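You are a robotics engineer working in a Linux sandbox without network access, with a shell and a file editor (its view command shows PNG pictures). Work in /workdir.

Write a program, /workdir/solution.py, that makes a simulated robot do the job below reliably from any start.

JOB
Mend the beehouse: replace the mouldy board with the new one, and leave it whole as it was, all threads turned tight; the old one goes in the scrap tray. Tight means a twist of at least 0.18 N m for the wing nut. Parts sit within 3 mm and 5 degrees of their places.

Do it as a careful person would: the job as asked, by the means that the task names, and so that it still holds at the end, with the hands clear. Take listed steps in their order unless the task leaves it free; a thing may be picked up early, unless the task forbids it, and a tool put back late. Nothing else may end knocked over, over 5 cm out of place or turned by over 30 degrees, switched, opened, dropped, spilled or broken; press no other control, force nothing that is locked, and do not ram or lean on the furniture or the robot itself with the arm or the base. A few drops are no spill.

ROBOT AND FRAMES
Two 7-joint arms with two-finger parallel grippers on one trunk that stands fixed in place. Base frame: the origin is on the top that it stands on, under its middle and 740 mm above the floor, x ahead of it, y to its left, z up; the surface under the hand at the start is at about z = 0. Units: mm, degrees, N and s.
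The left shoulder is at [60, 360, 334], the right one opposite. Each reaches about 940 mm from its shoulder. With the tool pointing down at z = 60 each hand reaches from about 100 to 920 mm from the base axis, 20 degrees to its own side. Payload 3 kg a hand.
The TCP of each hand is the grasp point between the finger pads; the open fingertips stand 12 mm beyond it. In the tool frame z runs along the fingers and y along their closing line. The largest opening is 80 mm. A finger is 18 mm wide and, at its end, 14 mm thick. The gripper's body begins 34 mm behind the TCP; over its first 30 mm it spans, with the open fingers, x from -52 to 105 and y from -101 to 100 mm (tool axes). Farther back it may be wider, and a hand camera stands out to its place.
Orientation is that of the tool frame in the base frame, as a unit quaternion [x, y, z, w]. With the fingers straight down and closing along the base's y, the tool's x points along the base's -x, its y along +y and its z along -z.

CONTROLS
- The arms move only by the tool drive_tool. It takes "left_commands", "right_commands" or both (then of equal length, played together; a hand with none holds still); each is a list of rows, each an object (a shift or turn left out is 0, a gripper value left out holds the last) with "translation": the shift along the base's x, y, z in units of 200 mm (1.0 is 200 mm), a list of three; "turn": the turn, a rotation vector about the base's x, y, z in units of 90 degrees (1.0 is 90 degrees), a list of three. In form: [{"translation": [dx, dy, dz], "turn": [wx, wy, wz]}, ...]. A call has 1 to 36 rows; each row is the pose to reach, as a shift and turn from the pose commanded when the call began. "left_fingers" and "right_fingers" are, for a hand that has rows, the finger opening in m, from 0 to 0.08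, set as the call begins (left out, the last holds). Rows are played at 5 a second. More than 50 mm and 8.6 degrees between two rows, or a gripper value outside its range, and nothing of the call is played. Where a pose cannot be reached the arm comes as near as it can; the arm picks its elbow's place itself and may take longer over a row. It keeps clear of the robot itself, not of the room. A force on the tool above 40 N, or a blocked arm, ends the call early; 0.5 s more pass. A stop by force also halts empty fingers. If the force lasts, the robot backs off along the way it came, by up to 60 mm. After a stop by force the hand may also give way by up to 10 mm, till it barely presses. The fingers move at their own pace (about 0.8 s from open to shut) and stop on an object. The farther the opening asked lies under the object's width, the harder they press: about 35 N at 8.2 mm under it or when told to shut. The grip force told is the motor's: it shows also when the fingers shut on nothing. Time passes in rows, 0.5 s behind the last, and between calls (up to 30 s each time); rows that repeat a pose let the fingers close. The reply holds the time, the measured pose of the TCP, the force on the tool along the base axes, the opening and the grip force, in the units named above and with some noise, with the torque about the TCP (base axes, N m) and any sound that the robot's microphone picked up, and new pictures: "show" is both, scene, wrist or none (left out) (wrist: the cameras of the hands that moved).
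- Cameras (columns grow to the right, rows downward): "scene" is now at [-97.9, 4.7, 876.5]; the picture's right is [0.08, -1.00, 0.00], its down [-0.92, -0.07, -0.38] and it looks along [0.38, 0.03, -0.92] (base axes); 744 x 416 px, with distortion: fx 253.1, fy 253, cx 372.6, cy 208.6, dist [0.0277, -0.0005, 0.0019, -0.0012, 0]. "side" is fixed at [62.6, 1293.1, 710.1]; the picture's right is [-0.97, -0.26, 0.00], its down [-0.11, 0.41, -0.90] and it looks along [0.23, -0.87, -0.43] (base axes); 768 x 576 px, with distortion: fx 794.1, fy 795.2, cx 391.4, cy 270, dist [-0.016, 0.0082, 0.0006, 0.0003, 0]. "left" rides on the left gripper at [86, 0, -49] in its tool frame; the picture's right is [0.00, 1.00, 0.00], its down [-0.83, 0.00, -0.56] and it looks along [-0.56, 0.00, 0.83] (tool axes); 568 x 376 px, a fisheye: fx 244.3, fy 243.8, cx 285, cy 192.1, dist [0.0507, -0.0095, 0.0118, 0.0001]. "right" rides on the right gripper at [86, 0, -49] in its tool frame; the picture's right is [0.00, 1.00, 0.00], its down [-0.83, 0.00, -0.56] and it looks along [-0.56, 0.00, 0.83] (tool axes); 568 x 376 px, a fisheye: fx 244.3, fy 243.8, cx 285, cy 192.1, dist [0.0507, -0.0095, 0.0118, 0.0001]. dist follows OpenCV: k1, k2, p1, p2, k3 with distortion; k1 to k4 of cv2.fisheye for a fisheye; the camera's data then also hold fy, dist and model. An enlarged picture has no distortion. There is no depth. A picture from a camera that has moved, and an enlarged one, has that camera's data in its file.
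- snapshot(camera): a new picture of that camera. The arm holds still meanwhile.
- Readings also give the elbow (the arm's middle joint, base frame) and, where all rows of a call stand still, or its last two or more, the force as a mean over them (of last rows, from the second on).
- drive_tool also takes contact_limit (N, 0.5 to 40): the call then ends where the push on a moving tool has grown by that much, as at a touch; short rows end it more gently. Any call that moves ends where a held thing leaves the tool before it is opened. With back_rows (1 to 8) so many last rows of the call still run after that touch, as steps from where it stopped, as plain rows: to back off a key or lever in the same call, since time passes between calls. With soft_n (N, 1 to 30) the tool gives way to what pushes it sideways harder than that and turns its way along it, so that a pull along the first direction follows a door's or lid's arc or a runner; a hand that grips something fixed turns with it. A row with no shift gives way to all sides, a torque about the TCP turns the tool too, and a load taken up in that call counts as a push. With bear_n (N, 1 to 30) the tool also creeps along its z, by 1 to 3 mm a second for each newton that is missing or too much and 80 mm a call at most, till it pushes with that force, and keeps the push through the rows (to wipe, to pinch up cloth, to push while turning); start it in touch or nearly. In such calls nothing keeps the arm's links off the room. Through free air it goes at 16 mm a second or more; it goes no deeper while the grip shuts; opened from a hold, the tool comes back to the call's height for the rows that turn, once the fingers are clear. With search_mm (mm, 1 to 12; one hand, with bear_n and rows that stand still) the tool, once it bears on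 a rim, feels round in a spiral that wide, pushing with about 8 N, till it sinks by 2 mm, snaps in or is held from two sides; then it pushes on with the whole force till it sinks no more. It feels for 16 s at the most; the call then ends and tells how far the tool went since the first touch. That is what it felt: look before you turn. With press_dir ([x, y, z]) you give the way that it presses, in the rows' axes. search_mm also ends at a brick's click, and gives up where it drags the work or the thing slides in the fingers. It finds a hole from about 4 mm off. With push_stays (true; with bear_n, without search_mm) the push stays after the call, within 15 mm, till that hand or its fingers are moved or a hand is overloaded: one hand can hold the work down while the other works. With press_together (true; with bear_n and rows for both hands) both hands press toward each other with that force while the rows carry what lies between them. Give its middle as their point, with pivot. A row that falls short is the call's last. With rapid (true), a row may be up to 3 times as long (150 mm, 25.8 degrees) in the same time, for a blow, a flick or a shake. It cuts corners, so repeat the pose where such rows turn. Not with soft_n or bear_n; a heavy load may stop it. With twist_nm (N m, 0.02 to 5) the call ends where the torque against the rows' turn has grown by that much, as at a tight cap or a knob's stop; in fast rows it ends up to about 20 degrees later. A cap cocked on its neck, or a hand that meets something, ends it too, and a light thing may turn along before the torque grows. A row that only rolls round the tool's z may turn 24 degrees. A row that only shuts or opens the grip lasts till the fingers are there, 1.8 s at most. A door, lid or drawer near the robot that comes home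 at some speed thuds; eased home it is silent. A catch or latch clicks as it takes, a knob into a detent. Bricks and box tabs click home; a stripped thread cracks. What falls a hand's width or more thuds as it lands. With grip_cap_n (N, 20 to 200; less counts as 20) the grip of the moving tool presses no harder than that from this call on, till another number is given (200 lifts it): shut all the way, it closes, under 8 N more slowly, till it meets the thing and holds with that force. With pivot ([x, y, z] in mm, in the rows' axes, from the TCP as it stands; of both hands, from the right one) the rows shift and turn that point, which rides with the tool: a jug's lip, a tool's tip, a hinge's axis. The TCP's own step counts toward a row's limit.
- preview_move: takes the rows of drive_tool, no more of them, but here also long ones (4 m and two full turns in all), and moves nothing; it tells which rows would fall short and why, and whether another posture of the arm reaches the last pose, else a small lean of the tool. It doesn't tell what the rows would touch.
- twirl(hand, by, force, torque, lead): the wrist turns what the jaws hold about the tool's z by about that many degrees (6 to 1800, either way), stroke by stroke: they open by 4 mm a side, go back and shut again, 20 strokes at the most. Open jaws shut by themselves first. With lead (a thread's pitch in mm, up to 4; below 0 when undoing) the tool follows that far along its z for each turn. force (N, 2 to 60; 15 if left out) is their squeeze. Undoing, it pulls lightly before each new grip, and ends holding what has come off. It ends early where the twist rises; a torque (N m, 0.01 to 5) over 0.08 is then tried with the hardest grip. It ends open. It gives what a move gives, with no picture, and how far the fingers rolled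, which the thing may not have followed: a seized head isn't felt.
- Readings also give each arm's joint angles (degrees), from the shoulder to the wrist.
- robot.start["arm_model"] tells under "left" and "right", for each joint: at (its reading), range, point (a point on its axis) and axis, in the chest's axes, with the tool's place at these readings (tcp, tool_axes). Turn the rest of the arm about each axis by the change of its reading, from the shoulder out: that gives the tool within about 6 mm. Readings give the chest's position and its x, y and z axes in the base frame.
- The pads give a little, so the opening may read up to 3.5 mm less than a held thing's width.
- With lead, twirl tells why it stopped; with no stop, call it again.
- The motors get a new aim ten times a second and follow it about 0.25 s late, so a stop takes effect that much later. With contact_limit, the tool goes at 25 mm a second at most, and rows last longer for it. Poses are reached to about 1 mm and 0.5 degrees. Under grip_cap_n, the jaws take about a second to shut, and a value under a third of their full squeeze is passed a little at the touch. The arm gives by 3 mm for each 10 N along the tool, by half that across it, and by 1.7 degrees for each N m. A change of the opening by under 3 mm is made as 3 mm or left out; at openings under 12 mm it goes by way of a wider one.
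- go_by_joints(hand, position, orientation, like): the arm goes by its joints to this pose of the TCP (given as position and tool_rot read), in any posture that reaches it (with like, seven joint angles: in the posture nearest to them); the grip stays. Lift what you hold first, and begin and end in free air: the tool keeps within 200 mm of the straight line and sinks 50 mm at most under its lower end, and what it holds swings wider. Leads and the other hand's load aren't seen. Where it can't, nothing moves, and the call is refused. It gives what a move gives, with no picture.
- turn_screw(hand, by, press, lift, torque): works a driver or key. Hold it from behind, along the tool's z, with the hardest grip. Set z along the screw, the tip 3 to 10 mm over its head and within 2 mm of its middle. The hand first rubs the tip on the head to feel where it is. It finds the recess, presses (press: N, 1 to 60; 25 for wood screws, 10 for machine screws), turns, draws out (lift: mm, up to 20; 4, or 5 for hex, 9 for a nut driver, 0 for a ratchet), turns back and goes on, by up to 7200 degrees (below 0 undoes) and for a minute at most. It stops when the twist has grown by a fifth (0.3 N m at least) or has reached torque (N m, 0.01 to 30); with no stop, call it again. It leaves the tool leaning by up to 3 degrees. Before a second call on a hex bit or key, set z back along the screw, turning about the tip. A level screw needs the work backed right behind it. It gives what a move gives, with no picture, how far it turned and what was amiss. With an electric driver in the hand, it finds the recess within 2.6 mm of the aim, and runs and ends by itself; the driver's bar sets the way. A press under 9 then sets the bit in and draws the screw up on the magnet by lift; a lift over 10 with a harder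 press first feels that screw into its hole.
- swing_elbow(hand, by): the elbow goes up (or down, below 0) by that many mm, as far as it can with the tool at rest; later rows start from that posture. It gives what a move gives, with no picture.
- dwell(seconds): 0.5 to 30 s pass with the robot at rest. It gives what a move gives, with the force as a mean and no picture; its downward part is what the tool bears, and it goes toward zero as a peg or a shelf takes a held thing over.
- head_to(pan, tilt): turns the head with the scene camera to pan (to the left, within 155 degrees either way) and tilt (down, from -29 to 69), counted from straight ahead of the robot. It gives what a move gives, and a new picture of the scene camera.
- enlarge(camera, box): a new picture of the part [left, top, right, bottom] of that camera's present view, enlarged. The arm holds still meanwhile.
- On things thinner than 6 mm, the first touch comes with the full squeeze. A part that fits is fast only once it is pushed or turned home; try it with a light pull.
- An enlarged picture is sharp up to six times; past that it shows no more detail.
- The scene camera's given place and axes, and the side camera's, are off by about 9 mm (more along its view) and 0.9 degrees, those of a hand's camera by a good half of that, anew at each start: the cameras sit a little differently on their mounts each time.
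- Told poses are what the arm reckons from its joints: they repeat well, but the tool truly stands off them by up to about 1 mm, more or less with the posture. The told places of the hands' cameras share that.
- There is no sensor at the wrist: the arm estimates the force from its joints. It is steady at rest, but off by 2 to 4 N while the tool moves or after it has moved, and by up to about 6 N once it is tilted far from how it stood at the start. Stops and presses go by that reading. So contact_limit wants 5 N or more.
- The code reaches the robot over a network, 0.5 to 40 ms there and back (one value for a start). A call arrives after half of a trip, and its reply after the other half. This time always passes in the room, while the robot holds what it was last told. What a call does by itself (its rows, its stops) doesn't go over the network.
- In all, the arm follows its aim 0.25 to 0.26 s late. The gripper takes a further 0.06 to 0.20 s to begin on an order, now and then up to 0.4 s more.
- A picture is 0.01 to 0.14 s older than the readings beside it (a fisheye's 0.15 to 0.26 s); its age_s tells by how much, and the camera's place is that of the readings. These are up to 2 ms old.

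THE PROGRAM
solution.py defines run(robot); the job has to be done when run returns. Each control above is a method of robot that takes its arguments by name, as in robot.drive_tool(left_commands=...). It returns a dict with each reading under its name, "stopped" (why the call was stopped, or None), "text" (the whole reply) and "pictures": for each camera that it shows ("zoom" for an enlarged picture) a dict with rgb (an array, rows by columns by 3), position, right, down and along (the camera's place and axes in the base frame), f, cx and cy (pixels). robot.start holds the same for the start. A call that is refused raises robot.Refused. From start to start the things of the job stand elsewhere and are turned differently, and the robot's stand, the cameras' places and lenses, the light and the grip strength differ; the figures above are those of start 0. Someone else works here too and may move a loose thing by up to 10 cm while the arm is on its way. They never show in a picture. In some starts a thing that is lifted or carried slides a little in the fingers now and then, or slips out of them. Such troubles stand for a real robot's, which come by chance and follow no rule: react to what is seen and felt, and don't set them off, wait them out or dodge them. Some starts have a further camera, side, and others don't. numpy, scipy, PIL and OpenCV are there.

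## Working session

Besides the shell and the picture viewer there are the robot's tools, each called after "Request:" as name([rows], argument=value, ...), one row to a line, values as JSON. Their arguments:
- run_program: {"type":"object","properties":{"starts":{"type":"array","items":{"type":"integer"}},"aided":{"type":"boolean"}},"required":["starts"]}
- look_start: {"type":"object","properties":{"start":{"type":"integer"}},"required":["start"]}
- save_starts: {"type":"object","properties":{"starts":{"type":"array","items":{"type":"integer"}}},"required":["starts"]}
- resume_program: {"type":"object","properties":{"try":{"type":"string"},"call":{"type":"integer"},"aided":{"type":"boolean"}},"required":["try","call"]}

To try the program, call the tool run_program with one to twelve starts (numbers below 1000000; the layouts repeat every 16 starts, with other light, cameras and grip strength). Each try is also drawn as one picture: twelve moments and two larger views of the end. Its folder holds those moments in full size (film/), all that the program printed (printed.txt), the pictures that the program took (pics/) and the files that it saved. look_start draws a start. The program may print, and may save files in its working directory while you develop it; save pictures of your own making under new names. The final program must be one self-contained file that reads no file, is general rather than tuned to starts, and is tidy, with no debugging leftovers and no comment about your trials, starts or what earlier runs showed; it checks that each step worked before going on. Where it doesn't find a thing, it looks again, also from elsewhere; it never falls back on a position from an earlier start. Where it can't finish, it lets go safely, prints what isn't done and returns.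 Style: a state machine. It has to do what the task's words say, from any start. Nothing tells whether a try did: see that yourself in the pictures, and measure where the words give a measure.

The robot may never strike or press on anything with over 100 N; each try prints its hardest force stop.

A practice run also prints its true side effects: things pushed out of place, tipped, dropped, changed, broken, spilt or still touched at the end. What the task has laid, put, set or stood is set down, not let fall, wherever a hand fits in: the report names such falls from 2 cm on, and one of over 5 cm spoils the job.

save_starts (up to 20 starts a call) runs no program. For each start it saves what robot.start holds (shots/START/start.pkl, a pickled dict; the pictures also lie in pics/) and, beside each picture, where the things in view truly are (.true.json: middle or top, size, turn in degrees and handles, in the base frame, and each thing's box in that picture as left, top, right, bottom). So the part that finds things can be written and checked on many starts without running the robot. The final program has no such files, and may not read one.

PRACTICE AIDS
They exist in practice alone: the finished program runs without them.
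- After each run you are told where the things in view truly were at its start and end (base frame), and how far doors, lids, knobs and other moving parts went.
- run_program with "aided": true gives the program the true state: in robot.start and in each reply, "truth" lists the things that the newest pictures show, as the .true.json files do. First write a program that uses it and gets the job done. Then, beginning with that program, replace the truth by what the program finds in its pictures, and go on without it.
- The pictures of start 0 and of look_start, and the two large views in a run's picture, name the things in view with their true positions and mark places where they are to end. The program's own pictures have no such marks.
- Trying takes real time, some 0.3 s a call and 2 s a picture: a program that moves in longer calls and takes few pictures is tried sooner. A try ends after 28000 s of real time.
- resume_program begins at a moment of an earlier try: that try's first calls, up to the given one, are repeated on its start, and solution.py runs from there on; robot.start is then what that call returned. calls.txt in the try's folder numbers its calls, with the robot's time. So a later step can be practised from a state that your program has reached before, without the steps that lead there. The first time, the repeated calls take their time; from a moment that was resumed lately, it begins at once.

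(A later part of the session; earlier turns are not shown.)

```bash
cd /workdir; cat src/d_arms.py src/e_bench.py
```

```text
# ---------------------------------------------------------------- arms


class Mishap(Exception):
    """A step has gone wrong in a way that a fresh look may mend. `lost` is a thing that has to be found anew."""

    def __init__(self, what, lost=None):
        super().__init__(what)
        self.lost = lost


class Arm:
    """Moves one hand along poses and keeps its readings."""

    NEAR, FAR = 212, 706  # the distances from shoulder to wrist that the elbow can make

    def __init__(self, robot, side, rest):
        self.robot, self.side, self.rest = robot, side, rest
        self.sign = 1 if side == 'left' else -1
        self.shoulder = np.array([60, 360 * self.sign, 334])
        self.mount, self.tone = CAMERA, None
        self.held = self.width = None
        self.read(robot.start)
        self.aim = self.pose

    def read(self, reply):
        keys = 'position', 'tool_rot', 'finger_gap', 'contact_force', 'torque'
        place, turn, self.gap, force, torque = (reply[f'{self.side}_{key}'] for key in keys)
        self.pose = frame(place, Rotation.from_quat(turn).as_rotvec(degrees=True))
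        self.load, self.twist = -force[2], torque[2]

    def wrist(self, pose):
        back = carry(pose, (0, 0, -207))
        inward = self.shoulder - back
        inward -= pose[:3, 2] * (inward @ pose[:3, 2])
        return back + 88 * inward / norm(inward)

    def span(self, pose):
        return norm(self.wrist(pose) - self.shoulder)

    def bearing(self, pose):
        return np.degrees(np.arctan2(pose[1, 3] - self.shoulder[1], pose[0, 3] - self.shoulder[0]))

    def roll(self, pose):
        """The tool's heading, counted from the middle of the last joint's range."""
        return wrap(heading(pose) - self.bearing(pose) + 45 * self.sign)

    def reaches(self, pose, spare=0):
        return self.NEAR + spare <= self.span(pose) <= self.FAR - spare and abs(self.roll(pose)) < 140

    def in_reach(self, pose, spare=4):
        """The pose, leant about the TCP just so far that the arm spans it."""
        across, centre = flat(yaw=self.bearing(pose))[:3, 1], frame(pose[:3, 3])
        for _ in range(45):
            span = self.span(pose)
            if self.NEAR + spare <= span <= self.FAR - spare:
                break
            pose = centre @ frame(turn=across * (1 if span < self.FAR / 2 else -1)) @ inv(centre) @ pose
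        return pose

    def midway(self, goal, height):
        """A pose half way to the goal, drawn in towards the shoulder."""
        bearing, roll = ((angle(self.aim) + angle(goal)) / 2 for angle in (self.bearing, self.roll))
        return flat(*self.shoulder[:2], height, bearing) @ grip(430, 0, 0, roll - 45 * self.sign)

    def blocks(self, pose, gap, laden):
        """The hand and the wrist; if laden, also what the hand holds."""
        blocks = moved(pose, hand_blocks(gap)) + [block((-60, 134), 60, (-55, 60), flat(*self.wrist(pose), self.bearing(pose)))]
        return blocks + (moved(pose @ self.held.offset, self.held.shape.blocks) if laden and self.held else [])

    def path(self, *poses, pace=45, turn=8):
        """Rows from the present aim through the poses. They go round the shoulder, and the wrist stays in its range."""
        rows, pivot = [], frame(self.shoulder)
        for start, goal in zip((self.aim, *poses), poses):
            swing = wrap(self.bearing(goal) - self.bearing(start))
            yaw = swing + self.roll(goal) - self.roll(start)
            tilt = turn_of(inv(start) @ flat(yaw=-yaw) @ goal)
            a, b = start[:3, 3] - self.shoulder, carry(flat(yaw=-swing), goal[:3, 3] - self.shoulder)
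            length = np.hypot(norm(b - a), np.radians(swing) * max(norm(a[:2]), norm(b[:2])))
            count = int(max(1, np.ceil(length / pace), np.ceil(np.hypot(yaw, norm(tilt)) / turn)))
            for share in np.arange(1, count + 1) / count:
                rows.append(flat(yaw=yaw * share) @ start @ frame(turn=tilt * share))
                rows[-1][:3, 3] = carry(pivot @ flat(yaw=swing * share), a + share * (b - a))
        return rows

    def commands(self, rows):
        commands, last = [], np.zeros(3)
        for row in rows:
            turn = turn_of(row @ inv(self.aim))
            last = min(turn, turn * (1 - 360 / (norm(turn) + 1e-9)), key=lambda way: norm(way - last))
            commands.append({'translation': ((row - self.aim)[:3, 3] / 200).tolist(), 'turn': (last / 90).tolist()})
        return {f'{self.side}_commands': commands}

    def can(self, rows):
        rows = rows[::-(len(rows) // 37 + 1)][::-1]
        return 'fall short' not in self.robot.preview_move(**self.commands(rows))['text']

    def play(self, rows, gap=None, **limits):
        """Plays the rows; False where one of the given limits has ended them."""
        fingers = {} if gap is None else {f'{self.side}_fingers': gap / 1000}
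        for first in range(0, len(rows), 36):
            part = rows[first:first + 36]
            reply = self.robot.drive_tool(**self.commands(part), **fingers, **limits)
            self.read(reply)
            stopped = reply['stopped']
            if not stopped and ('bear_n' in limits or close(self.pose, part[-1], 5, 4)):
                self.aim = self.pose if 'bear_n' in limits else part[-1]
                continue
            self.aim = self.pose
            if stopped and 'asked' in stopped:
                return False
            raise Mishap(f'the {self.side} hand was ' + (stopped or 'left short of its aim'))
        return True

    def move(self, *poses, gap=None, settle=2, **pace):
        """Sets the fingers, then goes through the poses and comes to rest."""
        rows = [self.aim] * (gap is not None) + self.path(*poses, **pace)
        self.play(rows + rows[-1:] * settle, gap)

    def feel(self, goal, force):
        """Goes slowly to the goal or to a touch. Returns how far the goal still is."""
        self.play(self.path(goal, pace=5), contact_limit=force)
        return differ(self.aim, goal)[0]

    def fold(self, joints):
        """Takes the posture nearest to these joint angles at the place of rest, if there is a way to it."""
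        turn = Rotation.from_matrix(self.rest[:3, :3]).as_quat()
        with suppress(self.robot.Refused):
            self.read(self.robot.go_by_joints(hand=self.side, position=self.rest[:3, 3].tolist(),
                                              orientation=turn.tolist(), like=joints))
            self.aim = self.pose

    def look(self, box=None):
        """A picture from the hand at rest. The next move starts from where the hand truly is."""
        reply = self.robot.enlarge(camera=self.side, box=box) if box else self.robot.snapshot(camera=self.side)
        picture = next(iter(reply['pictures'].values()))
        view = View(picture, self.pose[:3, 3], self.gap, self.mount, 0 if self.tone is None else self.tone)
        self.pose = self.aim = view.tool
        return view
# ---------------------------------------------------------------- the bench

BOARDS, NUT_SEAT, NUT_START = 6, 148, 154.5
WALL, BENCH_END = 715, -395  # the working room ends here, ahead and to the right
ASKEW = 8  # a part that leans more than this does not lie on its base
SPOTS = grid(np.arange(150, WALL, 15), np.arange(BENCH_END, 340, 15), [0])


class Bench:
    """What stands on the bench, kept up to date from pictures."""

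    def __init__(self):
        self.house, self.trunk = Thing('beehouse', FOOT), Thing('robot', TRUNK)
        self.tray, self.leaflet = Thing('scrap tray', TRAY, BLACK), Thing('leaflet', LEAFLET, WHITE)
        self.new = Thing('new board', BOARD, YELLOW)
        self.boards = [Thing(f'board {n + 1}', BOARD, home=flat(z=FOOT_TOP + 16 * n)) for n in range(BOARDS)]
        self.roof = Thing('roof', ROOF, TERRACOTTA, home=flat(z=FOOT_TOP + 16 * BOARDS))
        self.nuts = [Thing(f'{name} wing nut', NUT, BRASS, home=flat(x, 0, NUT_START))
                     for name, x in (('near', -ROD_X), ('far', ROD_X))]
        self.trunk.set(flat())
        for part in self.boards + [self.roof]:
            part.carrier, part.offset = self.house, part.home
        for nut in self.nuts:
            nut.carrier, nut.offset = self.house, at_height(nut.home, NUT_SEAT)
        self.bare, self.reserved = np.zeros(len(SPOTS), bool), {}

    def things(self, but=()):
        """The things whose place is known."""
        things = [self.trunk, self.leaflet, self.tray, self.house, self.new, self.roof] + self.boards + self.nuts
        return [thing for thing in things if thing not in but and thing.offset is not None
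                and (thing.carrier is not self.house or self.house.offset is not None)]

    def stack(self):
        return [part for part in self.boards + [self.new, self.roof] if part.carrier is self.house]

    def top(self):
        """The uppermost of the parts that are stacked on the rods."""
        return max(self.stack(), key=lambda part: part.offset[2, 3], default=self.house)

    def screens(self, view, but=()):
        """All that may hide something in this view."""
        return own_blocks(view) + [box for thing in self.things(but) for box in thing.blocks()]

    def note_bare(self, view):
        """Marks the spots at which the view shows bare bench top."""
        tints = np.abs(view.sample(cv2.medianBlur(view.tints, 5), view.pixels(SPOTS)))
        self.bare |= view.sees(SPOTS, self.screens(view)) & (tints < (.13, .13, .8)).all(1)

    def edges(self, view, thing):
        return np.vstack([part.edges(view.eye) for part in ([thing, self.top()] if thing is self.house else [thing])])

    def match(self, view, thing, reach):
        """Shifts a thing to where the view shows its edges. Returns the share of them met, or 0 if the colour is wrong."""
        swing = 90 if thing.shape is NUT else 6
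        shift, share = align(view, self.edges(view, thing), thing.pose, reach, swing, self.screens(view))
        thing.set(shift @ thing.pose, thing.carrier)
        part = self.top() if thing is self.house else thing
        face = carry(part.pose, part.shape.inside)
        face = face[view.sees(face, self.screens(view, [part]))]
        if len(face) > 8 and part.colours:
            share *= likeness(view.sample(view.tints, view.pixels(face)), part.colours).mean() > .2
        return share

    def track(self, view, thing, reach=8):
        """Corrects the pose of a thing that lies about where it was, or slid along its length; False if it isn't there."""
        before = thing.offset
        if tilt(thing.pose) > ASKEW:
            silhouette = self.silhouette(view, thing, carry(thing.pose, thing.shape.middle))
            pose, share = fit_outline([silhouette], thing.shape, [thing.pose], (4, 4, 0, 0, 0, 6))
            thing.offset = pose if share > .6 else before
            return share > .6
        share, best = self.match(view, thing, reach), thing.offset
        slide = lengthwise(view, self.edges(view, thing), thing.pose, self.screens(view))
        if thing.shape is not NUT and abs(slide) > 3:
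            thing.offset = best @ flat(slide)
            share, best = max((share, best), (self.match(view, thing, 4) - .05, thing.offset), key=lambda fit: fit[0])
        thing.offset = best if share > .55 else before
        if share > .55 and thing.shape is BOARD and closed_end(view, thing.pose, self.screens(view)) < -.2:
            thing.offset = best @ flat(yaw=180)
            self.match(view, thing, reach)
        return share > .55

    def colour_maps(self, view, thing):
        """How well each pixel has the thing's colour, and which pixels belong to other things that may have it too."""
        colours = (self.top() if thing is self.house else thing).colours

        def alike(other):
            if other.colours and other is not self.leaflet:
                return likeness(np.array(other.colours), colours).max() > .15
            return other is self.leaflet or other.shape is BOARD

        others = [other for other in self.things([thing, thing.carrier]) if other.carrier is not thing and alike(other)]
        return likeness(view.tints, colours), view.covered([box for other in others for box in other.blocks()])

    def silhouette(self, view, part, centre):
        return Silhouette(view, *self.colour_maps(view, part), centre, 1.3 * part.shape.radius, self.screens(view, [part]))

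    def patches(self, view, part):
        """The places where the view shows a patch of the part's colour and about its size, the nearest first."""
        match, known = self.colour_maps(view, part)
        xs, ys = np.arange(0, WALL + 60, 2), np.arange(BENCH_END - 60, 760, 2)
        points = grid(xs, ys, [10])
        uv = view.pixels(points)
        shown = (view.sample(match * ~known, uv) > .5) & view.frames(uv)
        labels = cv2.connectedComponents(shown.reshape(len(xs), -1).astype(np.uint8))[1].ravel()
        sizes = np.bincount(labels) / np.prod(part.shape.half)
        places = [points[labels == label].mean(0) for label in np.flatnonzero((sizes > .25) & (sizes < 4))]
        return sorted(places, key=lambda place: apart(frame(place), part.pose))

    def pin_down(self, views, part, place):
        """Finds how a part lies from its outline in several views, the first of which shows it over `place`."""
        shape, eye = part.shape, views[0].eye
        disc = grid(*[steps(shape.radius, shape.radius / 6)] * 2, [0])
        layers = np.array([place + (eye - place) * (z - place[2]) / (eye[2] - place[2]) + disc for z in range(4, 190, 3)])
        votes = sum(view.sample(match * ~known, view.pixels(layers))
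                    for view in views for match, known in [self.colour_maps(view, part)]) ** 3 + 1e-9
        level = votes.sum(1).argmax()
        centre = np.average(layers[level], 0, votes[level])
        starts = [flat(*centre, yaw) @ frame(turn=(roll, 0, 0)) @ frame(turn=(0, pitch, 0)) @ frame(-shape.middle)
                  for yaw, roll, pitch in grid(range(0, 360, 20), range(0, 181, 30), steps(50, 25))]
        pose, share = fit_outline([self.silhouette(view, part, centre) for view in views[-3:]], shape, starts,
                                  [shape.radius / 7] * 3 + [15] * 3)
        if share < .6:
            return False
        if shape is BOARD:
            pose = max(pose, pose @ frame((0, 0, 16), (180, 0, 0)), key=lambda way: way[2, 2] + grooves_shown(views, way))
        pose = pose if tilt(pose) > ASKEW else flat(*pose[:3, 3], heading(pose))
        self.lay(part, raised(pose, -self.fall(part, pose)))
        self.track(views[-1], part)
        return True

    def fall(self, part, pose):
        """How far a part at this pose is above the bench top, or above what else lies under its lowest points."""
        skin = carry(pose, part.shape.skin)
        bottom, blocks = skin[:, 2].min(), [box for thing in self.things([part]) for box in thing.blocks()]
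        feet = skin[skin[:, 2] < bottom + 3]
        return next((drop for drop in np.arange(-3, bottom - 1, .5) if distance(blocks, feet - (0, 0, drop)).min() < .3), bottom)

    def lay(self, thing, pose):
        """Notes a loose thing at a pose, or on the tray's floor if that is about where it is."""
        thing.set(pose)
        if thing is not self.tray and self.tray.offset is not None and tilt(pose) < ASKEW and pose[2, 3] < 2 * TRAY_FLOOR:
            if (np.abs(carry(inv(self.tray.pose), pose[:3, 3])[:2]) < TRAY.half).all():
                thing.set(at_height(pose, TRAY_FLOOR), self.tray)

    def spot(self, view, thing):
        """Finds the thing in the view: where it was, or else wherever its colour shows."""
        if thing.offset is not None and self.track(view, thing):
            return True
        sought = self.top() if thing is self.house else thing
        rise = sought.offset[2, 3] if thing is self.house else 0
        step = {NUT: 3, LEAFLET: 12}.get(sought.shape, 6)
        places = grid(steps(360, step) + 360, steps(720, step), [rise])
        own = [thing] + [part for part in self.things() if part.carrier is thing]
        match, known = self.colour_maps(view, thing)
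        pose, score = seek(view, match * ~known, sought.shape, places, self.screens(view, own),
                           steps(45, 3) if thing is self.leaflet else None)
        if score < .4:
            return False
        before = thing.carrier, thing.offset
        if thing.offset is not None and abs(wrap(heading(pose) - heading(thing.pose))) > 90:
            pose = pose @ flat(yaw=180)
        self.lay(thing, at_height(pose, 0))
        if self.track(view, thing, 2 * step):
            return True
        thing.carrier, thing.offset = before
        return False

    def on_rod(self, view, place):
        """The place, shifted to the tip of the rod that the view shows there."""
        foot, eye = frame((*place[:2, 3], 0)), view.eye - place[:3, 3]
        edges = np.vstack([circle(0, 0, ROD_TOP, 1.65, 16), flanks(0, 3, NUT_SEAT + 1, ROD_TOP - 4, eye, .7)])
        shift, share = align(view, carried(foot, edges), foot, 3, 0, own_blocks(view))
        return frame((shift @ foot - foot)[:3, 3] * (share > .6)) @ place

    def sits(self, view, part):
        """Whether the view shows the part lying flat at its place on the rods."""
        if part.shape is NUT:
            return self.track(view, part, 4)
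        if not self.track(view, self.house):
            return False
        pose, share = fit_in_hand(view, part.shape, part.pose, 6)
        return share > .55 and close(pose, part.pose, 2.5, 2)

    def examine(self, view, board):
        """Learns the top board's colour and which way it and those under it face. True if it is blotched with mould."""
        tints, before, after = (rib_tints(view, board.pose, self.screens(view), shift) for shift in (0, -4, 4))
        mouldy = np.median(norm((before - after)[:, :2], axis=1)) > .065
        thirds = np.array_split(tints[np.argsort(tints[:, 1])], 3 if mouldy else 1)
        board.colours = [np.median(share, 0) * (1, 1, 0) for share in thirds]
        if not mouldy and closed_end(view, board.pose, self.screens(view)) < -.2:
            for part in self.stack():
                part.offset = part.home = part.home @ flat(yaw=180)
        return mouldy

    def clearances(self, arm, poses, gap, but=(), laden=True):
        """For each pose of the arm's tool, the room that is left to the things, the wall and the bench top."""
        points = np.vstack([thing.skin() for thing in self.things([arm.held, *but])])
        rooms = []
        for pose in poses:
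            blocks = arm.blocks(pose, gap, laden)
            near = points[norm(points - carry(pose, (0, 0, -100)), axis=1) < 260]
            extents = np.array([np.abs(middle[:3, :3]) @ half * (1, 0, -1) + middle[:3, 3] for middle, half in blocks])
            rooms.append(min(distance(blocks, near).min(initial=WALL - extents[:, 0].max()), extents[6:10, 2].min()))
        return np.array(rooms)

    def room(self, shape, pose, but=()):
        """How far a shape at this pose, and the fingers that hold it, would be from the things, seen from above."""
        points = np.vstack([thing.skin() for thing in self.things(but)])
        return cKDTree(points[:, :2]).query(carry(pose, shape.claim)[:, :2])[0].min()

    def lies_well(self, part):
        """Whether a part rests on its base in the open, or is a board that rests in the tray."""
        if part.carrier is self.tray:
            return part.shape is BOARD
        return tilt(part.pose) < ASKEW and part.bottom() < 1 and self.room(part.shape, part.pose, [part]) > 5

    def free_places(self, part, arms, margin, avoid=()):
        """Poses on the bare bench with this margin round the part and the fingers; those that waste least room first."""
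        poses = {thing: thing.pose for thing in self.things([part])}
        claims = [carry(pose, thing.shape.claim) for thing, pose in [*poses.items(), *self.reserved.items()] if thing is not part]
        points = np.vstack([thing.skin() for thing in poses] + claims)
        crowd, tall, spots = cKDTree(points[:, :2]), cKDTree(points[points[:, 2] > 40, :2]), SPOTS[:, :2]
        usable = (crowd.query(spots)[0] > part.shape.half[1] + margin) & (tall.query(spots)[0] > 60)
        for arm in arms:
            usable &= np.abs(norm(spots - arm.shoulder[:2], axis=1) - 525) < 250
        for thing in avoid:
            usable &= norm(spots - thing.pose[:2, 3], axis=1) > 300
        spots = spots[usable]
        cost = norm(spots - part.pose[:2, 3], axis=1) / 20
        places = []
        for yaw in range(0, 180, 15):
            covered = spots[:, None] + carry(flat(yaw=yaw), part.shape.claim)[:, :2]
            edge = np.minimum(WALL - covered[..., 0], covered[..., 1] - BENCH_END + margin)
            room = np.minimum(crowd.query(covered, distance_upper_bound=150)[0], np.minimum(edge, 150))
            fits = room.min(1) > margin
            bare = self.bare[cKDTree(SPOTS[:, :2]).query(covered[fits])[1]].mean(1)
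            costs = (cost + room.mean(1))[fits] + 300 * np.maximum(.9 - bare, 0)
            places += [(c, *spot, 0, yaw) for c, spot in zip(costs, spots[fits])]
        return (flat(*place[1:]) for place in sorted(places))
```

```bash
cd /workdir; cat src/f_hands.py
```

```text
# ---------------------------------------------------------------- handling

CRUISE, HOVER, MARGINS = 230, 45, (30, 22, 14)

# For each shape: the tool's usual pose on it, and the opening with which to come and go.
# A board is held off its middle, so that the rods pass on either side of the hand's body.
HOLDS = {BOARD: grip(-12.7, 0, 14), ROOF: grip(0, 0, 32), NUT: grip(0, 0, 14)}
OPENINGS = {BOARD: 69, ROOF: 60, NUT: 46}
# Postures of the left arm at rest: ready for work, and with its wide shoulder joint turned out of the right hand's way.
READY, TUCKED = [-55, 0, 0, 90, 0, 90, 0], [55, 0, -110, 90, 0, 90, 0]


def odd_grips(shape, pose):
    """Every tool pose in which a part at this pose can be held well enough to lay it down anew."""
    def over(x, y, floor, yaw, lean):
        return grip(x, y, floor + 12.4 * np.cos(np.radians(lean)) + 9 * abs(np.sin(np.radians(lean))), yaw, lean)

    leans = 0, 12, 24, 34, 42, -18
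    if shape is ROOF:
        holds = [over(along, 0, 19, 0, lean) for lean in leans for along in (0, 25, -25)]
    elif shape is BOARD:
        holds = [over(along, 0, 1.5, 0, lean) for lean in leans for along in (-12.7, 15, -40, 40)]
        holds += [frame((0, 0, 8), (90, 0, 0)) @ over(0, 0, 12, yaw, lean) for lean in leans for yaw in (0, 180)]
    else:
        holds = [over(0, 0, 1.5, yaw, lean) for lean in leans for yaw in (0, 25, -25)]
    grips = [pose @ flat(yaw=yaw) @ hold for hold in holds for yaw in (0, 180)]
    if shape is NUT:
        tips, floor = carry(pose, (0, 0, 15)), carry(pose, NUT.skin)[:, 2].min()
        yaws = np.degrees(np.arctan2(pose[1, 0], pose[0, 0])) + np.array([90, 72, 108, -90, -72, -108])
        grips += [over(*tips[:2], floor, yaw, lean) for lean in leans for yaw in yaws]
    return [goal for goal in grips if tilt(goal) > 125]


def eased(pose):
    """The tool pose, leant back so far that the hand clears a level top."""
    x, y = pose[2, :2]
    excess = 180 - tilt(pose) - (45 if x > 2 * abs(y) else 18)
    return pose @ frame(turn=np.array([y, -x, 0]) / np.hypot(x, y) * excess) if excess > 0 else pose


def girth(part, tool):
    """How wide a part is between the pads."""
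    points = carry(inv(tool), part.skin())
    return np.ptp(points[(np.abs(points[:, 0]) < 10) & (points[:, 2] < 13), 1])


class Hands:
    """Looking, taking and setting down, with one arm at work and the other at rest."""

    def __init__(self, robot, bench):
        self.bench = bench
        self.right = Arm(robot, 'right', grip(300, -600, 520))
        self.left = Arm(robot, 'left', flat(60, 360, 0, 55) @ grip(560, 0, 520))
        self.lookouts = {self.right: grip(330, -200, 330, 0, 20), self.left: grip(330, 480, 400, 0, 20)}
        self.working, self.goal, self.troubled = None, None, []

    def other(self, arm):
        return self.left if arm is self.right else self.right

    def use(self, arm):
        """Makes this the arm at work."""
        if arm is not self.working:
            self.travel(self.other(arm), self.other(arm).rest)
            self.left.fold(READY if arm is self.left else TUCKED)
            self.working = arm
        if arm.tone is None:
            self.calibrate(arm)

    def calibrate(self, arm):
        """Finds from the hand's own fingers where its camera sits, and from the bench top how it sees colours."""
        for yaw in (0, 25, -25):
            self.travel(arm, flat(*self.lookouts[arm][:3, 3], yaw) @ grip(lean=20), 80)
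            mount, share = mount_from_fingers(arm.look([90, 230, 480, 376]))
            if share > .75:
                arm.mount = mount
                arm.tone = bench_tone(arm.look())
                return
        raise Mishap(f'the {arm.side} camera does not show the fingers clearly')

    def route(self, arm, goal, gap, then=()):
        """Rows to the goal, straight or over the things, whichever leaves more room; None if there is no way."""
        detours, ways = [[]], []
        for height in (CRUISE, CRUISE + 90):
            up, down = ([arm.in_reach(at_height(pose, height))] * bool(pose[2, 3] < height) for pose in (arm.aim, goal))
            detours += [up + down, up + [arm.midway(goal, height + 20)] + down]
        for poses in (detour + [goal] for detour in detours):
            rooms = self.bench.clearances(arm, arm.path(*poses, pace=14), gap)
            if rooms.min() > 1:
                ways.append((np.square(np.maximum(28 - rooms, 0)).sum() + len(rooms), poses))
        for _, poses in sorted(ways, key=lambda way: way[0]):
            if arm.can(arm.path(*poses, *then)):
                return arm.path(*poses) + [goal] * 2

    def travel(self, arm, goal, gap=None):
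        if gap is None and close(arm.aim, goal, 1, 1):
            return
        rows = self.route(arm, goal, arm.gap if gap is None else gap)
        if not rows:
            raise Mishap(f'the {arm.side} hand has no free way')
        arm.play(rows, gap)

    def suits(self, arm, goal, gap, but=(), spare=0):
        """Whether the hand can come down to the goal from above."""
        if not arm.reaches(goal, spare):
            return False
        descent = [arm.in_reach(pose, 0) for pose in (goal, goal @ flat(z=-HOVER / 2), raised(goal, HOVER))]
        return self.bench.clearances(arm, descent, gap, but, laden=False).min() > (1.5 if goal[2, 3] > 40 else 8 + spare / 2)

    def plan(self, arm, goals, gap, but=()):
        """The first goal that the arm can get to, and the rows that bring it above that goal.

        A goal on the bench that has twice led to a mishap is passed over.
        """
        goals = (goal for goal in goals if goal[2, 3] > 40 or sum(close(goal, bad, 8, 8) for bad in self.troubled) < 2)
        for goal in islice((goal for goal in goals if self.suits(arm, goal, gap, but)), 30):
            self.use(arm)
            rows = self.route(arm, arm.in_reach(raised(goal, HOVER)), gap, [goal @ flat(z=-HOVER / 2), goal])
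            if rows:
                self.goal = goal
                return goal, rows
        return None, None

    def grips(self, arm, part, pose, odd=False):
        """Tool poses for holding a part, the handiest first: one for the stack with the camera facing away from the robot."""
        def strain(goal):
            hold = inv(pose) @ goal
            return (max(250 - arm.span(raised(goal, HOVER)), 0) + .8 * (180 - tilt(goal)) + abs(arm.roll(goal)) / 12
                    + norm(hold[:2, 3]) / 5 + 3 * differ(hold, eased(hold))[1])

        def facing(goal):
            return abs(heading(self.bench.house.pose @ part.home @ inv(pose) @ goal))

        if odd:
            return sorted(odd_grips(part.shape, pose), key=strain)
        usual = (pose @ flat(yaw=yaw) @ HOLDS[part.shape] for yaw in (0, 180) if tilt(pose) < ASKEW)
        return sorted(usual, key=strain if part.shape is NUT or part.home is None else facing)

    def plan_grip(self, arm, part, odd=False):
        return self.plan(arm, self.grips(arm, part, part.pose, odd), OPENINGS[part.shape], [part])

    def look_from(self, arm, *poses):
        """A view from the first of the poses that the arm can get to, or None."""
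        self.use(arm)
        for pose in poses:
            rows = self.route(arm, arm.in_reach(pose), 80)
            if rows:
                arm.play(rows, 80)
                return arm.look()

    def look_round(self, thing):
        """Views from one place after another, first from above the thing's last place."""
        stations = [(self.right, grip(260, 0, 400)), (self.left, self.lookouts[self.left]),
                    (self.right, self.lookouts[self.right]), (self.right, grip(330, 130, 380, 180)),
                    (self.right, grip(400, 220, 340, 0, 20)), (self.right, grip(520, -220, 340, 0, 20)),
                    (self.right, grip(200, -140, 340, 140)), (self.left, grip(400, 560, 340, -140))]
        if thing.offset is not None:
            x, y = thing.pose[:2, 3]
            arm = self.left if y > 300 else self.right
            stations.insert(0, (arm, flat(x, y, 330, arm.bearing(thing.pose)) @ grip(50, 0, 0, 0, 10)))
        for view in filter(None, (self.look_from(*station) for station in stations)):
            self.bench.note_bare(view)
            yield view

    def look_about(self, place, radius):
        """Enlarged views of all that lies within this radius of a place, from three sides."""
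        arm = self.left if place[1] > 300 else self.right
        heights = (150, CRUISE, 330)[int(apart(frame(place), self.bench.house.pose) < 130):]
        for yaw in arm.bearing(frame(place)) - 45 * arm.sign + np.array([-100, 0, 100]):
            view = self.look_from(arm, *(grip(*place[:2], height, yaw) for height in heights))
            if view:
                uv = np.clip(view.pixels(place + circle(0, 0, 10, radius)[:, :3]), 0, view.image.shape[1::-1])
                yield arm.look([*uv.min(0).astype(int).tolist(), *uv.max(0).astype(int).tolist()])

    def find(self, thing):
        """Looks for a thing that stands on its base. Returns the view that shows it."""
        for view in self.look_round(thing):
            if self.bench.spot(view, thing):
                return view
        raise Mishap(f'the {thing.name} is not to be found')

    def locate(self, part):
        """Looks for a part that may lie anyhow: by its colour from afar, then by its outline from several sides."""
        tried = []
        for view in self.look_round(part):
            for place in self.bench.patches(view, part)[:2]:
                if all(norm(place - other) > 15 for other in tried):
                    tried.append(place)
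                    if self.bench.pin_down([view, *self.look_about(place, part.shape.radius + 40)], part, place):
                        return
        raise Mishap(f'the {part.name} is not to be found')

    def look_at_house(self):
        """A look from close beside the house, which shows its rods and its top part."""
        arm, house = self.right, self.bench.house
        self.use(arm)
        yaw = 180 * (abs(wrap(heading(house.pose))) > 90)
        self.travel(arm, house.pose @ flat(yaw=yaw) @ grip(-12.7, -55, CRUISE - 20), 80)
        return arm.look()

    def view_house(self):
        view = self.look_at_house()
        if not self.bench.spot(view, self.bench.house):
            raise Mishap('the beehouse is not as it should be', self.bench.house)
        return view

    def trace(self, part):
        """Finds a part that has got away, on the rods or wherever it has fallen; and lays it anew if it lies badly."""
        bench, house, seat = self.bench, self.bench.house, None
        if part.home is not None and apart(part.pose, house.pose @ part.home) < 12:
            seat = part.pose if part.carrier is house else house.pose @ part.home
            part.set(seat, house)
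            if bench.sits(self.look_at_house(), part):
                return
        for _ in range(4):
            self.locate(part)
            if seat is not None and differ(part.pose, seat)[0] < 6 and tilt(part.pose) < ASKEW:
                part.set(seat, house)
                return
            if bench.lies_well(part) or not self.relay(part):
                return

    def approach(self, arm, part, odd=False):
        """Brings the open hand above the part and looks at it there. Returns the pose in which to grip it."""
        on_rods = part.carrier is self.bench.house and part.shape is not NUT
        for _ in range(4):
            goal, rows = self.plan_grip(arm, part, odd)
            if not rows:
                raise Mishap(f'the {arm.side} hand cannot get at the {part.name}', part)
            arm.play(rows, OPENINGS[part.shape])
            hold, seen = inv(part.pose) @ goal, self.bench.house if on_rods else part
            if not self.bench.spot(arm.look(), seen):
                raise Mishap(f'the {part.name} is not where it was', seen)
            for yaw in (0, 180) if part.shape is NUT else (0,):
                if close(part.pose @ flat(yaw=yaw) @ hold, goal, 6, 5):
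                    return part.pose @ flat(yaw=yaw) @ hold
        raise Mishap(f'the {part.name} is seen somewhere else each time', part)

    def seize(self, arm, part, odd=False):
        """Shuts the fingers on a part, without lifting it."""
        goal = self.approach(arm, part, odd)
        arm.move(arm.in_reach(goal @ flat(z=-HOVER / 2), 0), pace=12, settle=0)
        if arm.feel(goal, 10) > 1.5 and arm.feel(goal, 10) > 1.5:
            raise Mishap(f'something is in the way at the {part.name}', part)
        arm.move(gap=0, settle=1)
        arm.width = arm.gap
        if abs(arm.gap + 1 - girth(part, goal)) > 3.5:
            raise Mishap(f'the fingers did not shut on the {part.name}', part)

    def lift(self, arm, part):
        """Lifts a seized part clear of the bench, or of the rods."""
        start, before = arm.aim, (part.carrier, part.offset)
        rise = max(ROD_TOP + 22 - part.bottom(), 20) if apart(part.pose, self.bench.house.pose) < 60 else HOVER
        part.carrier, part.offset, arm.held = arm, inv(start) @ part.pose, part
        arm.move(arm.in_reach(raised(start, rise)), pace=8)
        if arm.load > 9:
            arm.move(start, pace=5)
            arm.held, (part.carrier, part.offset) = None, before
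            raise Mishap(f'the {part.name} does not come free')
        self.check_hold(arm)

    def take(self, arm, part, odd=False):
        self.seize(arm, part, odd)
        self.lift(arm, part)

    def check_hold(self, arm):
        """Looks how the held part now lies between the fingers."""
        part, view = arm.held, arm.look()
        if abs(arm.gap - arm.width) < 4:
            if part.shape is NUT:
                return view
            for reach in (7, 16):
                pose, share = fit_in_hand(view, part.shape, part.pose, reach)
                if share > .55:
                    part.set(pose, arm)
                    return view
        raise Mishap(f'the {part.name} has slipped', part)

    def let_go(self, arm, part, rise):
        arm.held = None
        arm.move(arm.in_reach(raised(arm.aim, rise)), gap=OPENINGS[part.shape], pace=15)
        return arm.look()

    def lower(self, arm, place):
        """Lowers the held part until it touches. Returns how far above the place it then is."""
        part = arm.held
        goal = arm.in_reach(raised(place, -6) @ inv(part.offset), 0)
        for _ in range(2):
            height = arm.feel(goal, 7) - 6
            if height < 2.5:
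                break
        return height

    def setting(self, arm, place):
        """The tool's pose that sets the held part down at the place, as nearly level as the hand can lean.

        A nut that would not rock onto its base from there is laid on the side of its hub, for a better grip next time.
        """
        offset, skin = arm.held.offset, arm.held.shape.skin
        goal = eased(place @ inv(offset))
        pose = goal @ offset
        if arm.held.shape is NUT and tilt(pose) > 37:
            poses = (eased(goal @ frame(turn=(0, lean, 0))) @ offset for lean in steps(63, 3))
            pose = min(poses, key=lambda way: abs(tilt(way) - 86))
        pose[:3, 3] = place[:3, 3] - (0, 0, (skin @ pose[2, :3]).min())
        return pose @ inv(offset)

    def set_down(self, arm, places, carrier=None, blind=False):
        """Sets the held part down at the first of the places that suits, on the bench or in the tray."""
        part, but = arm.held, [carrier]
        for _ in range(4):
            goals = (self.setting(arm, carrier.pose @ place if carrier else place) for place in places)
            goal, rows = self.plan(arm, map(arm.in_reach, goals) if carrier else goals, arm.gap, but)
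            if not rows:
                raise Mishap(f'there is no place for the {part.name}')
            arm.play(rows)
            place = goal @ part.offset
            view = arm.look() if blind else self.check_hold(arm)
            if not carrier:
                break
            before = carrier.pose
            if not self.bench.track(view, carrier):
                raise Mishap(f'the {carrier.name} is not where it was', carrier)
            if close(before, carrier.pose, 4, 3):
                break
        place = flat(*place[:2, 3], TRAY_FLOOR if carrier else 0, heading(place))
        pose = self.setting(arm, place) @ part.offset
        if self.lower(arm, pose) > 9 and not blind:
            raise Mishap(f'something lies under the {part.name}')
        part.set(place, carrier)
        view = self.let_go(arm, part, HOVER)
        if tilt(pose) < ASKEW and not self.bench.spot(view, part):
            raise Mishap(f'the {part.name} does not lie where it was put', part)

    def places(self, arm, part, margin):
        """Where this arm may lay a part so that the right hand can take it again, not in the way of the new board."""
        new = self.bench.new
        stuck = new is not part and new.carrier is None and not self.takes(self.right, new, new.pose)
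        for place in self.bench.free_places(part, {arm, self.right}, margin, [new] * stuck):
            if self.takes(self.right, part, place) and (arm is self.right or self.takes(arm, part, place, True)):
                yield place

    def reserve(self, parts):
        """Shares out the bench among parts that will be laid aside, with as wide a margin as all of them can have."""
        for margin in MARGINS:
            reserved = self.bench.reserved = {}
            for part in parts:
                for place in islice(self.places(self.left if part is self.bench.new else self.right, part, margin), 1):
                    reserved[part] = place
            if len(reserved) == len(parts):
                return

    def park(self, arm, blind=False):
        """Lays the held part aside: at its reserved place if that is still free, else at any other."""
        bench, part = self.bench, arm.held

        def choices():
            if part in bench.reserved and bench.room(part.shape, bench.reserved[part], [part]) > 10:
                yield bench.reserved[part]
            for margin in MARGINS:
                yield from islice(self.places(arm, part, margin), 0, 40, 4)
            bench.reserved.clear()
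            yield from islice(self.places(arm, part, MARGINS[-1]), 0, 100, 10)
            yield from bench.free_places(part, [arm], MARGINS[-1])

        def turns(place):
            return sorted((place, place @ flat(yaw=180)), key=lambda pose: abs(arm.roll(pose @ inv(part.offset))))

        self.set_down(arm, (pose for place in choices() for pose in turns(place)), blind=blind)
        bench.reserved.pop(part, None)

    def takes(self, arm, part, pose, odd=False):
        """Whether the hand could take the part, with ease, if it lay at this pose."""
        return any(apart(goal, frame(self.other(arm).shoulder)) > 225 and arm.reaches(raised(goal, HOVER), 15)
                   and self.suits(arm, goal, OPENINGS[part.shape], [part], 15)
                   for goal in self.grips(arm, part, pose, odd))

    def relay(self, part):
        """Takes a part anyhow, with the nearer hand if that can, and lays it anew. False if no hand can get at it."""
        for arm in sorted((self.left, self.right), key=lambda arm: apart(part.pose, frame(arm.shoulder))):
            if self.plan_grip(arm, part, True)[1]:
                self.take(arm, part, True)
                self.park(arm)
                return True
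        return False

    def pick_up(self, part):
        """Takes a part with the right hand as it should be held; where it lies badly for that, first lays it anew."""
        for _ in range(4):
            if part.carrier is self.bench.house or self.plan_grip(self.right, part)[1]:
                break
            if not self.relay(part):
                self.drag(part)
        self.take(self.right, part)

    def thread(self):
        """Lowers the part in the right hand over the rods to its place. False if it has to be gripped anew first."""
        arm, bench = self.right, self.bench
        part, house = arm.held, bench.house

        def over(place, y=0):
            return at_height(flat(y=y) @ place, ROD_TOP + (20 if y else 9)) @ inv(part.offset)

        for attempt in range(4):
            turns = range(0, 360, 30) if part.shape is NUT else (0,)
            home = min((part.home @ flat(yaw=yaw) for yaw in turns), key=lambda home: abs(heading(over(house.pose @ home))))
            self.travel(arm, over(house.pose @ home, -30 if part.shape is NUT else -80))
            if not bench.spot(self.check_hold(arm), house):
                raise Mishap('the beehouse is not where it was', house)
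            place = house.pose @ home
            self.travel(arm, raised(over(place), 15))
            view = self.check_hold(arm)
            if part.shape is NUT:
                place = bench.on_rod(view, place)
            if not self.suits(arm, place @ inv(part.offset), arm.gap, bench.stack()):
                return False
            arm.move(over(place), pace=6)
            height = self.lower(arm, place)
            if height < min(9, ROD_TOP - 2.5 - place[2, 3]):
                part.set(place, house)
                if not bench.sits(self.let_go(arm, part, HOVER), part):
                    raise Mishap(f'the {part.name} does not sit on the rods', part)
                return True
            arm.move(raised(over(place), 12), pace=8)
        return False

    def clear(self, arm):
        """Draws the hand up out of the work and lays aside what it holds. Returns a part that has got away."""
        part, lost = arm.held, None
        if self.goal is not None:
            self.troubled.append(self.goal)
            self.goal = None
        if part and arm.gap < 2.5:
            part.set(flat(*part.pose[:2, 3], 0, heading(part.pose)))
            arm.held, lost = None, part
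        if arm.aim[2, 3] < CRUISE - 5:
            gap = 0 if arm.held or arm.gap < 2.5 else min(arm.gap + 12, 80)
            with suppress(Mishap):
                arm.move(arm.in_reach(at_height(arm.aim, CRUISE)), gap=gap, pace=10)
        if arm.held:
            try:
                self.check_hold(arm)
            except Mishap:
                if arm.gap < 2.5:
                    return self.clear(arm)
                self.park(arm, blind=True)
            else:
                self.park(arm)
        return lost

    def drag(self, part):
        """Draws a part that no hand can grip into the open, with the shut fingertips on its top."""
        bench, top = self.bench, part.shape.height + 12
        least = min(bench.room(part.shape, part.pose, [part]) - 2, 12)
        touches = [(arm, arm.in_reach(part.pose @ grip(*np.multiply(part.shape.half, spot), top, yaw), 12))
                   for arm in (self.right, self.left) for yaw in range(0, 360, 20)
                   for spot in ((.7, 0), (-.7, 0), (.7, .5), (.7, -.5), (-.7, .5), (-.7, -.5))]
        touches = [(arm, goal) for arm, goal in touches if goal[2, 2] < -.8 and self.suits(arm, goal, 0, [part])]
        touches.sort(key=lambda touch: (touch[1][2, 2].round(1), abs(touch[0].roll(touch[1]))))
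        for shift in sorted(grid(steps(210, 30), steps(210, 30), [0]), key=norm):
            way = [frame(shift * share) for share in np.linspace(.2, 1, 5)]
            end = way[-1] @ part.pose
            if norm(shift) < 55 or end[0, 3] < 150 or min(bench.room(part.shape, step @ part.pose, [part]) for step in way) < least:
                continue
            if not (self.takes(self.right, part, end) or self.takes(self.left, part, end, True)):
                continue
            for arm in (self.right, self.left):
                goals = (goal for hand, goal in touches if hand is arm and shift @ (goal - part.pose)[:3, 3] > 0
                         and all(self.suits(arm, step @ goal, 0, [part]) for step in way))
                goal, rows = self.plan(arm, goals, 0, [part])
                if rows and arm.can(rows + [goal] + [step @ goal for step in way]):
                    return self.draw(arm, part, goal, rows, shift)
        raise Mishap(f'no hand can get at the {part.name}', part)

    def draw(self, arm, part, goal, rows, shift):
        before = part.pose
        arm.play(rows, 0)
        if not self.bench.spot(arm.look(), part):
            raise Mishap(f'the {part.name} is not where it was', part)
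        if apart(before, part.pose) > 8:
            return
        arm.move(raised(goal, 14), pace=12, settle=0)
        if arm.feel(raised(goal, -8), 6) > 2:
            pressed = raised(arm.aim, -1.8)
            arm.move(pressed, frame(shift) @ pressed, pace=2.5)
            part.set(frame(.85 * shift) @ part.pose)
        arm.move(arm.in_reach(raised(arm.aim, 60)), pace=15)
        self.find(part)
```

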